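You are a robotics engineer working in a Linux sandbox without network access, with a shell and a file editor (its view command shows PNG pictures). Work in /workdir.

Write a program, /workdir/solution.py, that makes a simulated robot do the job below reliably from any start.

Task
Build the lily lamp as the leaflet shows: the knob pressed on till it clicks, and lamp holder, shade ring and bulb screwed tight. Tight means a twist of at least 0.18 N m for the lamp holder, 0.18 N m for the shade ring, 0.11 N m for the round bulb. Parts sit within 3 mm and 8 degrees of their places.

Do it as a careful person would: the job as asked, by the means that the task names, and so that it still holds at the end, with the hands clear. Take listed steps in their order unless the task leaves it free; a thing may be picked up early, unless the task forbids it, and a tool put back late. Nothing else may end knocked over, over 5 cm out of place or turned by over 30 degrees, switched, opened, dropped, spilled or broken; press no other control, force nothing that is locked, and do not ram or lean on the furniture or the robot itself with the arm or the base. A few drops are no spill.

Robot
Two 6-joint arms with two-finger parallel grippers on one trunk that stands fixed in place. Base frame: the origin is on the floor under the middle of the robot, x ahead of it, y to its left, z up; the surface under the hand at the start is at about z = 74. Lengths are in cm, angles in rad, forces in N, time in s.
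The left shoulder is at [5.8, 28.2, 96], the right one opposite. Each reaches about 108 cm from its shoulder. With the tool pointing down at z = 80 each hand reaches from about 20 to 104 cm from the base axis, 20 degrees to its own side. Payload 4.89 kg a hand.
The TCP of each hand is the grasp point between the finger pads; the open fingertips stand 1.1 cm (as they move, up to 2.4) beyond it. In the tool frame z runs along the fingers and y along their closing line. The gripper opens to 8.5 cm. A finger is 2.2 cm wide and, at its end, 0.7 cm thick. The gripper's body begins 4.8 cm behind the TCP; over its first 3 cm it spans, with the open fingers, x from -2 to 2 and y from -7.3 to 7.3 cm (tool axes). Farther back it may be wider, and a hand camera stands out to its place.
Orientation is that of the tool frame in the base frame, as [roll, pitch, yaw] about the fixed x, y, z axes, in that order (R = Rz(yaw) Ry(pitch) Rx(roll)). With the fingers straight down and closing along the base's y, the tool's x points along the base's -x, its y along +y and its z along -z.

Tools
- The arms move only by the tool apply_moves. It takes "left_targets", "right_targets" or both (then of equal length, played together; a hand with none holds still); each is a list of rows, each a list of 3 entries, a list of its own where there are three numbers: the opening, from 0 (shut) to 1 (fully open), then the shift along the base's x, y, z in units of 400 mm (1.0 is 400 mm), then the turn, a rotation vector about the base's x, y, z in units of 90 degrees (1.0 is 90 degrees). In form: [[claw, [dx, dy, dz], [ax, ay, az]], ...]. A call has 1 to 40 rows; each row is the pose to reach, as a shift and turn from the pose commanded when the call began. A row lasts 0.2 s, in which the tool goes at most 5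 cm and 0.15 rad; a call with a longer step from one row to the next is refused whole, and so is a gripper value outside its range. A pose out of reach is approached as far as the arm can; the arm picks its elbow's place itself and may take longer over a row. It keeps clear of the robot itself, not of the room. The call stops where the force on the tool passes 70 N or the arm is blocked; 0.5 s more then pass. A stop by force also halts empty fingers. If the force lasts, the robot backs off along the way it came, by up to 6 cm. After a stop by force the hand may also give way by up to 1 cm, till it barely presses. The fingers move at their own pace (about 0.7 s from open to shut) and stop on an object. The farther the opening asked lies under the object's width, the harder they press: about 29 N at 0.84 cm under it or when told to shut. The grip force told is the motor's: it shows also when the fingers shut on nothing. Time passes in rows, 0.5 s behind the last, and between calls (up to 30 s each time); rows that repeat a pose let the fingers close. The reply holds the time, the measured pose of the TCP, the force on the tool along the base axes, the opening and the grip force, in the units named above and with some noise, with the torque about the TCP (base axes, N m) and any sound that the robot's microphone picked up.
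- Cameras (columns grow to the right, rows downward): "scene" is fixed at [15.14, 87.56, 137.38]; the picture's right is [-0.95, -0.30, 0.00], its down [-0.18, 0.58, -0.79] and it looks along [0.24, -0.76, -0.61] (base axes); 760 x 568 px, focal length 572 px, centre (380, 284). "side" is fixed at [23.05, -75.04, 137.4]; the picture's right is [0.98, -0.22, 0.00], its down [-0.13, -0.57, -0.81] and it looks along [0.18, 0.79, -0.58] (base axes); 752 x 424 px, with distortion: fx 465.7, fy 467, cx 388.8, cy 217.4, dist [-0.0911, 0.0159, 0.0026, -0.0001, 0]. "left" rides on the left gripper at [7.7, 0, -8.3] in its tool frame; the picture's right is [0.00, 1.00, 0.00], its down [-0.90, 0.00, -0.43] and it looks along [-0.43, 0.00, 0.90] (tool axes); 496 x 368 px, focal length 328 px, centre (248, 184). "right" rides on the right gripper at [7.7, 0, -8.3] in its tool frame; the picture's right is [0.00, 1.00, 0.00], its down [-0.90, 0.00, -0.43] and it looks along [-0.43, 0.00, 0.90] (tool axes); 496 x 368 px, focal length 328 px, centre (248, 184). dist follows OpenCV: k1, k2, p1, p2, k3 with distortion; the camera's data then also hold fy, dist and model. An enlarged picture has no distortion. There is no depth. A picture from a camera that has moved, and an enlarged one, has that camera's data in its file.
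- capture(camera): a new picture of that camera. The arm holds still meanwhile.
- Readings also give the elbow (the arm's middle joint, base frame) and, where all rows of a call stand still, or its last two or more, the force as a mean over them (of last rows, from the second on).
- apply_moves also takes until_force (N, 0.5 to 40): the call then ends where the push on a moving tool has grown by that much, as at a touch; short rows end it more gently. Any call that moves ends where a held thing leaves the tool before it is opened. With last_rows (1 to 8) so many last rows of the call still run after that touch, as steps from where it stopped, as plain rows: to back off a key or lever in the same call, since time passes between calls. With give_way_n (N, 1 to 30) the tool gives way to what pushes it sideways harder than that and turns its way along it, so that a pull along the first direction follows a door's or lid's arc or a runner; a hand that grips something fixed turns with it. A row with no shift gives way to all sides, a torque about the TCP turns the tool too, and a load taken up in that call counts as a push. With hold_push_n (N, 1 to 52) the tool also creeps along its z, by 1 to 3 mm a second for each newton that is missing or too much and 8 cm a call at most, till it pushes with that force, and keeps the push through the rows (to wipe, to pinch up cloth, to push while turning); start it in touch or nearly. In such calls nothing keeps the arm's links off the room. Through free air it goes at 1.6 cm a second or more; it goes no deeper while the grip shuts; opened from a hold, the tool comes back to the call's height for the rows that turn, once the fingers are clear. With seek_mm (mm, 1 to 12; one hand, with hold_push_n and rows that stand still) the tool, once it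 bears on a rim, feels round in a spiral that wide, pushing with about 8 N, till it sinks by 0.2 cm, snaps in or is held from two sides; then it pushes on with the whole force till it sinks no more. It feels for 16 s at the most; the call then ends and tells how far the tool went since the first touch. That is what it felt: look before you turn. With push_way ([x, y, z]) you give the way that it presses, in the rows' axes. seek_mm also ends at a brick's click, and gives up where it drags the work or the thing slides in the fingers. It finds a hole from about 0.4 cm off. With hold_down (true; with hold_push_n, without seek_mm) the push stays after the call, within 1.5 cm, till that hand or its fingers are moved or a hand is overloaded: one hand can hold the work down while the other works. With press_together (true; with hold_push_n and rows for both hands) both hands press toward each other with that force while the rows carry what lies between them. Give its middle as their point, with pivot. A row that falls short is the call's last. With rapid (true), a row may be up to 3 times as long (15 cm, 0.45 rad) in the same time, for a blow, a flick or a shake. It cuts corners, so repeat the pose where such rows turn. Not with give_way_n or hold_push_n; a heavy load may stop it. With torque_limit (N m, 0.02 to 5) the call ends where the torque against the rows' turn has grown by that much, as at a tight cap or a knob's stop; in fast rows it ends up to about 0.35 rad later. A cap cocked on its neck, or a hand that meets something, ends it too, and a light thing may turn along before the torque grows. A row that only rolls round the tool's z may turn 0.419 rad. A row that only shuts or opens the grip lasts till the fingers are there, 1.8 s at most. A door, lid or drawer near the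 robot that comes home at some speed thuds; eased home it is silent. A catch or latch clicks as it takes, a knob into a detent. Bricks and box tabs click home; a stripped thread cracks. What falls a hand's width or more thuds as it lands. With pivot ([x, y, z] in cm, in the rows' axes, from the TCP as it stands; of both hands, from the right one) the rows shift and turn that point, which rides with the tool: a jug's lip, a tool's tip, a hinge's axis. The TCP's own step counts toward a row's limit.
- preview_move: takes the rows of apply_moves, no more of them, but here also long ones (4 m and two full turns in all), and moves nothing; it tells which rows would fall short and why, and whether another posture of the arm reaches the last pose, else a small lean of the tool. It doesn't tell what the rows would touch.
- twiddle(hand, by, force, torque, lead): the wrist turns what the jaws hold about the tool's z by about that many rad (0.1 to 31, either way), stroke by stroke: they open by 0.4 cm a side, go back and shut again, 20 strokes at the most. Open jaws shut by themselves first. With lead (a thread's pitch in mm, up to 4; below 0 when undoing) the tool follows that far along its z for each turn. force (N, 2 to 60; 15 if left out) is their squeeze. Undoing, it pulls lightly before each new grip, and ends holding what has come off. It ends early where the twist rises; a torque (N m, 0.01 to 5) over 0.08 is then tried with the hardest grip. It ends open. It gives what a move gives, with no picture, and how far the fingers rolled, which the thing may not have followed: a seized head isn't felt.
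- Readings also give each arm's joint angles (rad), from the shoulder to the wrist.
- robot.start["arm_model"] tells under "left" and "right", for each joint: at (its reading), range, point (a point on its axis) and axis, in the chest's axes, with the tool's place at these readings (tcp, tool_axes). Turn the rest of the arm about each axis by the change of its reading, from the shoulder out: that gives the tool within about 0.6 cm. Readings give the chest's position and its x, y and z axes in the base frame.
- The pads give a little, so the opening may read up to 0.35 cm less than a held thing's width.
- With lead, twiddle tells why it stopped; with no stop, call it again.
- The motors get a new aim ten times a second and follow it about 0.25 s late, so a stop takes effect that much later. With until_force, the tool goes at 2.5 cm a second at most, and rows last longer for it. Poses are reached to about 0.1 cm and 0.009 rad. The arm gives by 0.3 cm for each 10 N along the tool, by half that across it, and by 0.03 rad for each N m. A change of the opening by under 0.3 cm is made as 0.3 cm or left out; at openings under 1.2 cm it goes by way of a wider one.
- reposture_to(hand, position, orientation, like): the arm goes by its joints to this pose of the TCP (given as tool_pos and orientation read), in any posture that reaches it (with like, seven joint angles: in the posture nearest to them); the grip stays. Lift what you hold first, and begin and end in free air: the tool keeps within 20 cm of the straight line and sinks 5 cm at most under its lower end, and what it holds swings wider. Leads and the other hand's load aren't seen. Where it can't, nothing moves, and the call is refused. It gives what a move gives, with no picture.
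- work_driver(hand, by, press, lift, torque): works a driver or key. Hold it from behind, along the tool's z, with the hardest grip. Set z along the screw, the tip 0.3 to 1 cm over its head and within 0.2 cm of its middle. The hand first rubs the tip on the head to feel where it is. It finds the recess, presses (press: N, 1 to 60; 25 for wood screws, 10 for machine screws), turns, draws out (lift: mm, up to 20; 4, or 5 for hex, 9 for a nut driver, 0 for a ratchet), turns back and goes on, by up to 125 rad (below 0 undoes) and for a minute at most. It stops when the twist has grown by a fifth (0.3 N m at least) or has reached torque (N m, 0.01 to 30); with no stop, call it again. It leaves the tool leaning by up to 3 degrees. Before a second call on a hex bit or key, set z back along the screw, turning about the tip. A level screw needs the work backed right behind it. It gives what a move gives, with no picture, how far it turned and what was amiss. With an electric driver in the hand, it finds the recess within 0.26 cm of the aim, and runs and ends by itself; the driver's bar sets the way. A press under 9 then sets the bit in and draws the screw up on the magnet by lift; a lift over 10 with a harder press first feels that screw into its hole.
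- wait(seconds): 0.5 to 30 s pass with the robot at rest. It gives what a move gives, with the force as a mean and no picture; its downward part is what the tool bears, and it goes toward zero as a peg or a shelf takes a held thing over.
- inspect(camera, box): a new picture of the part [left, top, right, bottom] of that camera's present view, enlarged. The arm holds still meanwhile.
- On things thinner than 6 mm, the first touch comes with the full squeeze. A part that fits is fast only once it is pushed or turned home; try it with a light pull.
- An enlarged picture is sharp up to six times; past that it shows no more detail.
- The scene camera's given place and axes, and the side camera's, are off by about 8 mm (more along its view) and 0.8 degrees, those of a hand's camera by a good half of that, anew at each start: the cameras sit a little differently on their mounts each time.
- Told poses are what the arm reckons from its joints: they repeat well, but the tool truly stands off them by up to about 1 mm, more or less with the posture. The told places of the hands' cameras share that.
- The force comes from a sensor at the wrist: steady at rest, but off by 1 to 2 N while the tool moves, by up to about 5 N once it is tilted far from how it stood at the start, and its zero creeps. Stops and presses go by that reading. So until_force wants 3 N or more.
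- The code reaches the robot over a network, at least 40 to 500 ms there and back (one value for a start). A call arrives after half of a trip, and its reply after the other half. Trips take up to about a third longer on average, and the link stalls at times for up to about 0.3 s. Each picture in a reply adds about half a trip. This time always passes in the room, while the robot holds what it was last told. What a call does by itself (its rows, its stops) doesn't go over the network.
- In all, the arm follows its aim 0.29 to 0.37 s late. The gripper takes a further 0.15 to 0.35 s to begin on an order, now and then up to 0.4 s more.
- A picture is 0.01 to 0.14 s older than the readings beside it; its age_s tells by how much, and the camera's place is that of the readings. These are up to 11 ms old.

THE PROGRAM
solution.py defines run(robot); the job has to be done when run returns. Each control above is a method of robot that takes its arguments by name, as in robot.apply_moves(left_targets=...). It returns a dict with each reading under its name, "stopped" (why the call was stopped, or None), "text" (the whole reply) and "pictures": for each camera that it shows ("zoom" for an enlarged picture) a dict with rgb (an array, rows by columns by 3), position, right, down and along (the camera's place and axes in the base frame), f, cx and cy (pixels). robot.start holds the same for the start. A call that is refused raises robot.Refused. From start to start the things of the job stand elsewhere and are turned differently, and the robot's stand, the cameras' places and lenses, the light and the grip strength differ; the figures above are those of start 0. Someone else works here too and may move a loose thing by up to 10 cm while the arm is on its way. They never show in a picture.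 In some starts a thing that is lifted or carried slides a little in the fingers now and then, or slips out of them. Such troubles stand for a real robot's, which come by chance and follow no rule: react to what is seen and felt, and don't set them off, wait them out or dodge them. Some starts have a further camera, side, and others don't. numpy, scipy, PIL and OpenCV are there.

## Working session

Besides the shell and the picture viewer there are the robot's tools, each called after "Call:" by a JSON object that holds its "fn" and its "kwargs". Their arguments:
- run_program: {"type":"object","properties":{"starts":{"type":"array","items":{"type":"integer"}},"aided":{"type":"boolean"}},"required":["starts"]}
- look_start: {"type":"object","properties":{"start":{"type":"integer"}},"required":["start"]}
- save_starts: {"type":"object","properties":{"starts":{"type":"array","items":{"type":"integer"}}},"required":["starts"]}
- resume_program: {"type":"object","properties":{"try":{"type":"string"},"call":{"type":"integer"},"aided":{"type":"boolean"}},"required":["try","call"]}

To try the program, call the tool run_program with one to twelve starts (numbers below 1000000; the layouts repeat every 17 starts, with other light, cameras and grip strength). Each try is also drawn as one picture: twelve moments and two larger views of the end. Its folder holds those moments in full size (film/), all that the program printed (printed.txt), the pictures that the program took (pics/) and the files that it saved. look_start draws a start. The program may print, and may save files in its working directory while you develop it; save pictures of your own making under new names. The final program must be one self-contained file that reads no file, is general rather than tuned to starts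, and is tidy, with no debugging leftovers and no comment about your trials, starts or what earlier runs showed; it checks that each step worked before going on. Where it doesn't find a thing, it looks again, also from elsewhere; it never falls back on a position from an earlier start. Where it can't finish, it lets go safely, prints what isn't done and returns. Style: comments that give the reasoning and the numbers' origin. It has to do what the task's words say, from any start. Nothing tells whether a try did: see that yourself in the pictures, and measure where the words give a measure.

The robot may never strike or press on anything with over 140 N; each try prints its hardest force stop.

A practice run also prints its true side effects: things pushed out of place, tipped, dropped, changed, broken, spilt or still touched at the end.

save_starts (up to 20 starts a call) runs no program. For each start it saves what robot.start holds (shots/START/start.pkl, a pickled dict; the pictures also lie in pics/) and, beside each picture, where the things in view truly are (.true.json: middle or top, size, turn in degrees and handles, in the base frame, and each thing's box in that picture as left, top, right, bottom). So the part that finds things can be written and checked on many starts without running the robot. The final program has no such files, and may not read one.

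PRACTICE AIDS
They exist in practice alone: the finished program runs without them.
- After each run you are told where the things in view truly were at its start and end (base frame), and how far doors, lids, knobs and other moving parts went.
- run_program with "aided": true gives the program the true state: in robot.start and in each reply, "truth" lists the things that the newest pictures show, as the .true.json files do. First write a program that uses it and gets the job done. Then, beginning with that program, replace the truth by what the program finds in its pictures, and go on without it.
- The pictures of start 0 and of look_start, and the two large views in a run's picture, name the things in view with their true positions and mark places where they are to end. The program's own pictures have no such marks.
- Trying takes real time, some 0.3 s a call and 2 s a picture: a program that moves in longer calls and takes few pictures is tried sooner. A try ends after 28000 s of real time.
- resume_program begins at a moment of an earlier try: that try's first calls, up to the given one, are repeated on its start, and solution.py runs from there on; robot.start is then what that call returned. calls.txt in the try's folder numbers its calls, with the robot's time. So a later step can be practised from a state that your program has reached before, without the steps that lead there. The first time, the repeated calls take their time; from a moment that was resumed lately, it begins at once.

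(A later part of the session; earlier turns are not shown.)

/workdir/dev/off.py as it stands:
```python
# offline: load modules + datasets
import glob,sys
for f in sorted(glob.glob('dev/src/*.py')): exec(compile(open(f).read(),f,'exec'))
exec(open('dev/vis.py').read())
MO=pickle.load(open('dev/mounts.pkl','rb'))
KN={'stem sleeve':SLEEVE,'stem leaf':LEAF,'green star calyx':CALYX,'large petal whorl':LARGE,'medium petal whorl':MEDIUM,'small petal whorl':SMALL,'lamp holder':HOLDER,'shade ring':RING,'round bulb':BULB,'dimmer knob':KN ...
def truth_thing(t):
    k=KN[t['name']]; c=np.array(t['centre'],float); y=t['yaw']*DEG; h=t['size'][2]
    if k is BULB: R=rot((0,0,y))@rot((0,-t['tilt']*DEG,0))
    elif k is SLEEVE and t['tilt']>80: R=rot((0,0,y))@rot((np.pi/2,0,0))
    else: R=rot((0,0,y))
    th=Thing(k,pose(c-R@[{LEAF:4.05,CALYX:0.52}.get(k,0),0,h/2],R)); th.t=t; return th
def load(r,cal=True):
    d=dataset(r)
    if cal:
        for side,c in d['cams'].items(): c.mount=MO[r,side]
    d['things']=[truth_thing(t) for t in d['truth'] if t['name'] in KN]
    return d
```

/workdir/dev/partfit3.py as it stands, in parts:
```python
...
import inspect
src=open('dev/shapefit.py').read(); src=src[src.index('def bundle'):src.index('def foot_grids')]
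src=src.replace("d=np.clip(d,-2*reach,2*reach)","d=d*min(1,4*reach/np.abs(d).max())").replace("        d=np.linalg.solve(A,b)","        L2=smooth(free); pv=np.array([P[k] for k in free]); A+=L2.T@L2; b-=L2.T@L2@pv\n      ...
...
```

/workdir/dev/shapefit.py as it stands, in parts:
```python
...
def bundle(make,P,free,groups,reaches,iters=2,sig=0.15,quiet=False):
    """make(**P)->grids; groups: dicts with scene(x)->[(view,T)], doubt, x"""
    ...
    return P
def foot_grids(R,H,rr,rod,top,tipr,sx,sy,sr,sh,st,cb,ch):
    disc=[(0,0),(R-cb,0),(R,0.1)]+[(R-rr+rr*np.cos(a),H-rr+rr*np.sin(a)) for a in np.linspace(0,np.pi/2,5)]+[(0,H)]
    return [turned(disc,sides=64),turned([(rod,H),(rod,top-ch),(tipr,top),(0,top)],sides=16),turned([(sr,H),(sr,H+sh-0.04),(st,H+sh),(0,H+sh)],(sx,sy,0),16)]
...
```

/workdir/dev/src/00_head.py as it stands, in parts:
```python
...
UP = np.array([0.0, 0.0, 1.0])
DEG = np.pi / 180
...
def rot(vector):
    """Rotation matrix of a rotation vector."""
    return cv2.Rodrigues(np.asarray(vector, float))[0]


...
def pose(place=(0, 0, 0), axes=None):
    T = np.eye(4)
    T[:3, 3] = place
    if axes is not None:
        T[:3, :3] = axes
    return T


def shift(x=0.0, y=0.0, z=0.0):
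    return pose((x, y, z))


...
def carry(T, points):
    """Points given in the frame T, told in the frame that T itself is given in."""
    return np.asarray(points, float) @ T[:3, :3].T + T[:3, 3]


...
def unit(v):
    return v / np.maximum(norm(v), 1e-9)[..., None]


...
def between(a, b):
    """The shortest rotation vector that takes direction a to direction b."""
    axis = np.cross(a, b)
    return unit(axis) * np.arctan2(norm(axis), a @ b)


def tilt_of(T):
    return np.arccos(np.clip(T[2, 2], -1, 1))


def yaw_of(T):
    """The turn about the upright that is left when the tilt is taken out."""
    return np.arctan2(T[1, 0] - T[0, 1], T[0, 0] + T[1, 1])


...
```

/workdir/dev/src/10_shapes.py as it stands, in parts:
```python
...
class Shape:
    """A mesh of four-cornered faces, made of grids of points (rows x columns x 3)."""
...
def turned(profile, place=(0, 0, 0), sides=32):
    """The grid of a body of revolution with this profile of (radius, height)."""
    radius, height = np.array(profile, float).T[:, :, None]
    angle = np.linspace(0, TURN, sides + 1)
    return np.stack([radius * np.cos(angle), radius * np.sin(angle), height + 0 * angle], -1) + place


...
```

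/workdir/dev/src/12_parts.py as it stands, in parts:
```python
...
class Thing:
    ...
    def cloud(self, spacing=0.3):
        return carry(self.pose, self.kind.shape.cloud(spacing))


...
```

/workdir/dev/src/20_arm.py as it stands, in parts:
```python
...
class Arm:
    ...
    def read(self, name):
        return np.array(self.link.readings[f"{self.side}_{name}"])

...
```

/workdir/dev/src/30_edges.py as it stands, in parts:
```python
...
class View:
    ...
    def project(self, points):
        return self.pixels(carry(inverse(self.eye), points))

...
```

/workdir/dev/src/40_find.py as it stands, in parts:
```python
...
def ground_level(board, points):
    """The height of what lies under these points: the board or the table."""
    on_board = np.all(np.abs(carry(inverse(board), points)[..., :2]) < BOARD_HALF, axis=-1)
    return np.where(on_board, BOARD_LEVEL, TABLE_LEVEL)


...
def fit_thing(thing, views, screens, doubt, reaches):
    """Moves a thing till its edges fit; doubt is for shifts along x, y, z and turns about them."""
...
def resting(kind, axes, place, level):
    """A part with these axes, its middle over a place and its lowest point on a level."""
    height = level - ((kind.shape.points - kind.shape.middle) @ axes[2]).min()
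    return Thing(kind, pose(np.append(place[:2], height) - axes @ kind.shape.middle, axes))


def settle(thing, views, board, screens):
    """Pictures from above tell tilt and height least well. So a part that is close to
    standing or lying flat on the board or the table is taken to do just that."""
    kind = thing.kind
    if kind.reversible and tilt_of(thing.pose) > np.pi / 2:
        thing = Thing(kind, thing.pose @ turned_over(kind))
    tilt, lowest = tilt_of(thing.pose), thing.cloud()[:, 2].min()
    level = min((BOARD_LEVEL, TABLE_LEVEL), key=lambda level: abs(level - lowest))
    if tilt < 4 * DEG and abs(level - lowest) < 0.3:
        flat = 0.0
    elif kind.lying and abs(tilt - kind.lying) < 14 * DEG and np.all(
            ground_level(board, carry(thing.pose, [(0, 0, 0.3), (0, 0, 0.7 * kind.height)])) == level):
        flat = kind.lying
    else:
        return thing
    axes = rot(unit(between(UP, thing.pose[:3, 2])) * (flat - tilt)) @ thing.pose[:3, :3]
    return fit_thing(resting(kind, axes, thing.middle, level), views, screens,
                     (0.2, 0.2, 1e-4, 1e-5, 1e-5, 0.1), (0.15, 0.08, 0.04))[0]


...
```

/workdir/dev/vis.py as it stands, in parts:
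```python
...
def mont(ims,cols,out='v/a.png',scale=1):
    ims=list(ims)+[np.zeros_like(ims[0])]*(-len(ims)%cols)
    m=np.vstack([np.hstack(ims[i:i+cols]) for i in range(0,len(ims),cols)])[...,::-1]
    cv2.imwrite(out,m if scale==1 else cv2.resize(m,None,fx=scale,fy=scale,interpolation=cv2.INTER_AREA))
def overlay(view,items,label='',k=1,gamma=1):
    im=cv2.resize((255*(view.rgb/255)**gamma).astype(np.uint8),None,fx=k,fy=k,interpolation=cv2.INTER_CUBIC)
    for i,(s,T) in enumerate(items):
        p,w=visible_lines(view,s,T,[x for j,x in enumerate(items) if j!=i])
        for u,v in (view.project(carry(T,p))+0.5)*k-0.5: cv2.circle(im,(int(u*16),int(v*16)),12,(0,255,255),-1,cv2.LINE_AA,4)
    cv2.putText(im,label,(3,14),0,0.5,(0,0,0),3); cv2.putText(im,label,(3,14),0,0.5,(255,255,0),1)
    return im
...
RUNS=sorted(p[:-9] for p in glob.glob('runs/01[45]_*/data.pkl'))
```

```bash
cd /workdir && export OMP_NUM_THREADS=1 && python - <<'E'
s=open('dev/src/40_find.py').read()
a=s.index('    tilt, lowest = tilt_of(thing.pose)'); b=s.index('    axes = rot(unit(between(UP, thing.pose')
s=s[:a]+'''    tilt, cloud = tilt_of(thing.pose), thing.cloud()
    levels = np.unique(ground_level(board, cloud))
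    level = levels[np.abs(levels - cloud[:, 2].min()).argmin()]
    if tilt < 4 * DEG and abs(level - cloud[:, 2].min()) < 0.3:
        flat = 0.0
    elif kind.lying and abs(tilt - kind.lying) < 14 * DEG and len(levels) == 1:
        flat = kind.lying
    else:
        return thing
'''+s[b:]
open('dev/src/40_find.py','w').write(s)
E
cat > /tmp/t4.py <<'E'
exec(open('dev/off.py').read())
src=open('dev/shapefit.py').read(); exec(src[src.index('def raw'):src.index('def foot_grids')])
groups=[]; ims=[]
for r in RUNS:
    d=load(r); t=[t for t in d['things'] if t.kind is BULB]
    if not t or t[0].t['tilt']!=71: continue
    t=t[0]; C=[s['view'] for s in d['shots'] if s['tag']=='close round bulb']
    if len(C)<2: continue
    lvl=74.9; c=[]
    for az in np.arange(0,360,15)*DEG:
        g=resting(BULB,rot((0,0,az))@rot((0,-71*DEG,0)),np.array(t.t['centre']),lvl)
        c.append(fit_thing(g,C,[],(.2,.2,1e-3,1e-4,1e-4,.1),(.3,.1,.05)))
    g,w=max(c,key=lambda x:x[1]); print(r,w,yaw_of(g.pose)/DEG,t.t['yaw'],t.t['centre'],g.middle)
    groups.append(dict(scene=lambda x,C=C,g=g:[(v,pose(g.middle+x[:3],rot(x[3:]))@shift(*-g.middle)@g.pose) for v in C],doubt=[.2,.2,.03,1e-4,1e-4,.05],x=np.zeros(6)))
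def bulb(z0,r0,h0,rc,hc,rn,rn2,hn,G,zc,a0,r3,h3):
    return [turned([(0,z0),(r0,z0),(rc,h0),(rc,hc),(rn,hc+0.01),(rn2,hn),(r3,h3)]+[(G*np.cos(a),zc+G*np.sin(a)) for a in np.linspace(a0,np.pi/2,10)])]
P=dict(z0=0,r0=.53,h0=.2,rc=.668,hc=1.133,rn=.852,rn2=.95,hn=2.1,G=2.055,zc=4.5,a0=-.5,r3=1.359,h3=2.85)
bundle(bulb,P,['z0','r0','h0','rc','hc','rn','rn2','hn','G','r3'],groups,[0.1,0.06,0.04,0.03,0.03])
print(np.array([g['x'] for g in groups]))
S=Shape(bulb(**P))
for g in groups[:4]:
    for v,T in g['scene'](g['x']):
        u=((v.project(carry(T,[0,0,2]))+.5)*2).astype(int); im=np.pad(overlay(v,[(S,T)],k=2),((300,300),(300,300),(0,0))); ims.append(im[u[1]+100:u[1]+500,u[0]+100:u[0]+500])
mont(ims,4)
E
python /tmp/t4.py
```

```text
runs/014_start18 0.591620961310959 -176.968811088202 10.0 [63.5, -24.6, 76.5] [ 63.573 -24.511  76.553]
runs/014_start28 0.6722673581191316 131.88214342210728 -167.0 [51.1, -34.1, 76.5] [ 51.167 -34.159  76.553]
runs/015_start17 0.7309040482638957 -82.3683611093674 -137.0 [29.5, -15.6, 76.5] [ 29.55  -15.56   76.553]
runs/015_start22 0.7165236264853724 105.42517944263307 50.0 [25.6, 8.0, 76.5] [25.65   7.912 76.553]
runs/015_start25 0.6170694952884411 53.04673407340177 9.0 [36.5, 3.7, 76.5] [36.474  3.591 76.553]
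runs/015_start29 0.6699230856543159 -12.14032436975736 36.0 [39.1, -19.5, 76.5] [ 39.013 -19.514  76.553]
runs/015_start31 0.6859092259115175 -95.53089588598203 -147.0 [51.8, -27.1, 76.5] [ 51.766 -27.015  76.553]
runs/015_start35 0.618819218971024 -176.57007026495896 10.0 [63.5, -24.6, 76.5] [ 63.547 -24.595  76.553]
0.1 w 0.716 z0=-0.081 r0=0.290 h0=0.207 rc=0.665 hc=1.116 rn=0.771 rn2=1.035 hn=2.391 G=2.054 r3=1.355
0.06 w 0.695 z0=-0.110 r0=0.121 h0=0.214 rc=0.672 hc=1.109 rn=0.776 rn2=1.029 hn=2.385 G=2.055 r3=1.355
0.04 w 0.665 z0=-0.116 r0=0.023 h0=0.215 rc=0.674 hc=1.115 rn=0.794 rn2=1.020 hn=2.376 G=2.055 r3=1.355
0.03 w 0.633 z0=-0.090 r0=0.023 h0=0.215 rc=0.674 hc=1.124 rn=0.819 rn2=1.004 hn=2.353 G=2.055 r3=1.355
0.03 w 0.629 z0=-0.043 r0=0.023 h0=0.214 rc=0.673 hc=1.135 rn=0.841 rn2=0.990 hn=2.327 G=2.055 r3=1.354
[[ 0.015 -0.    -0.059 -0.     0.     0.003]
 [-0.     0.008 -0.023  0.     0.     0.   ]
 [-0.009 -0.002  0.035  0.    -0.     0.   ]
 [ 0.001 -0.002 -0.001 -0.    -0.    -0.002]
 [ 0.011  0.009 -0.031  0.    -0.     0.003]
 [ 0.006 -0.002 -0.018 -0.    -0.    -0.001]
 [ 0.005 -0.001 -0.013 -0.     0.     0.003]
 [ 0.004  0.001 -0.007  0.    -0.    -0.001]]
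```

View /workdir/v/a.png

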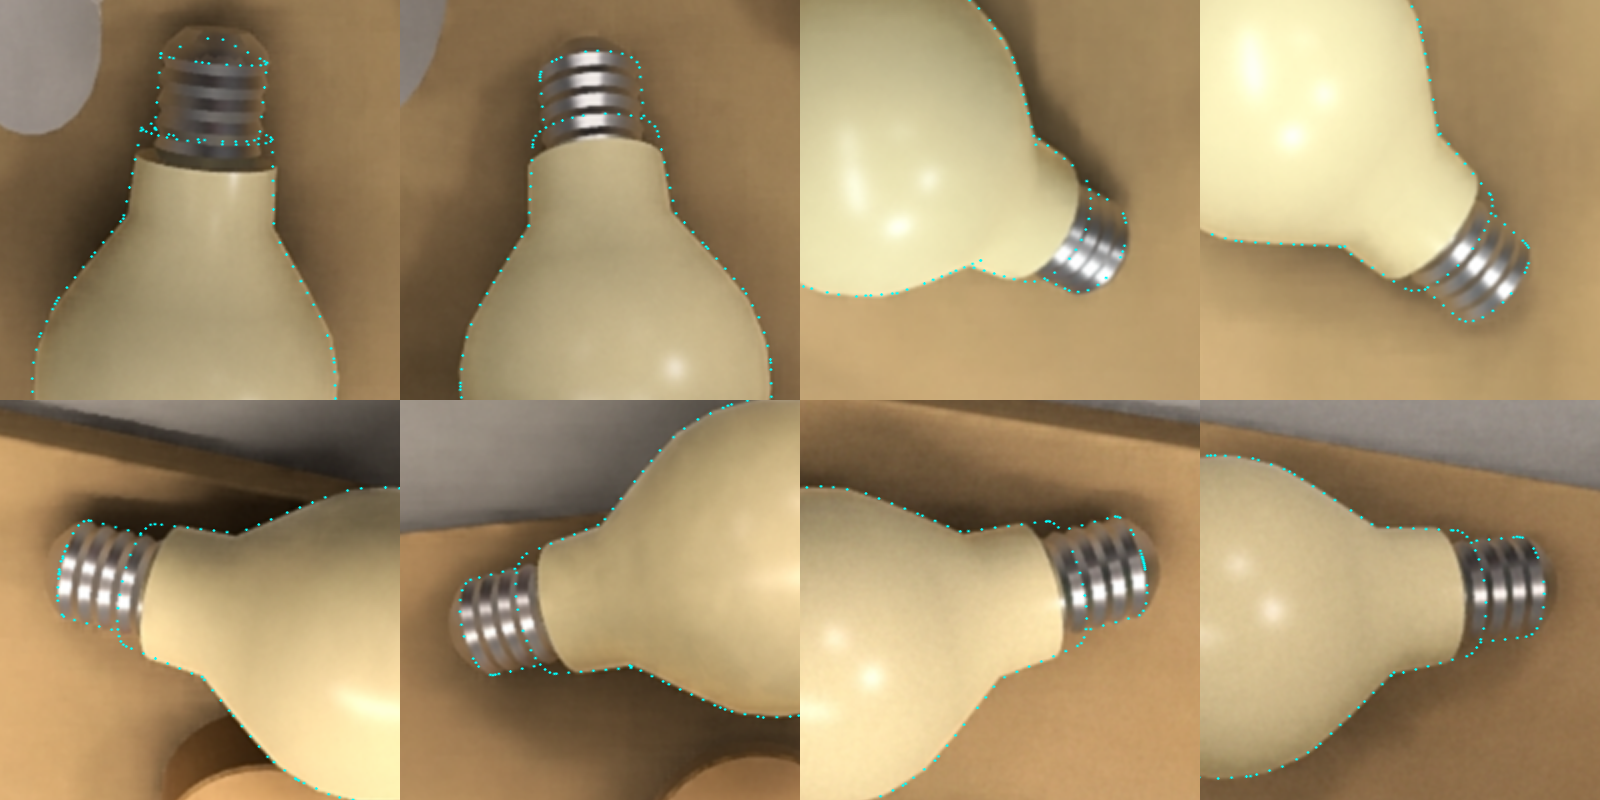

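```bash
cd /workdir && export OMP_NUM_THREADS=1 && sed -i 's/^P=dict(z0=0.*/P=dict(z0=-0.1,r0=.35,h0=.22,rc=.66,hc=1.42,rn=.88,rn2=.97,hn=2.3,G=2.055,zc=4.5,a0=-.5,r3=1.355,h3=2.85)/; s/groups,\[0.1,0.06,0.04,0.03,0.03\]/groups,[0.06,0.04,0.03,0.02]/' /tmp/t4.py && python /tmp/t4.py | tail -12
```

```text
0.06 w 0.730 z0=-0.122 r0=0.340 h0=0.214 rc=0.667 hc=1.473 rn=0.905 rn2=0.968 hn=2.282 G=2.054 r3=1.352
0.04 w 0.706 z0=-0.119 r0=0.374 h0=0.215 rc=0.670 hc=1.478 rn=0.911 rn2=0.963 hn=2.270 G=2.054 r3=1.351
0.03 w 0.676 z0=-0.116 r0=0.388 h0=0.216 rc=0.672 hc=1.480 rn=0.910 rn2=0.965 hn=2.289 G=2.055 r3=1.353
0.02 w 0.650 z0=-0.114 r0=0.394 h0=0.215 rc=0.673 hc=1.480 rn=0.911 rn2=0.964 hn=2.283 G=2.055 r3=1.353
[[ 0.014 -0.001 -0.073 -0.    -0.     0.005]
 [-0.004  0.009 -0.018  0.     0.     0.001]
 [-0.01  -0.001  0.039  0.    -0.     0.001]
 [ 0.001 -0.001  0.     0.     0.    -0.001]
 [ 0.013  0.011 -0.029  0.    -0.     0.002]
 [ 0.008 -0.002 -0.015 -0.    -0.    -0.001]
 [ 0.004 -0.002 -0.013 -0.     0.     0.002]
 [ 0.01   0.001  0.009  0.     0.    -0.002]]
```

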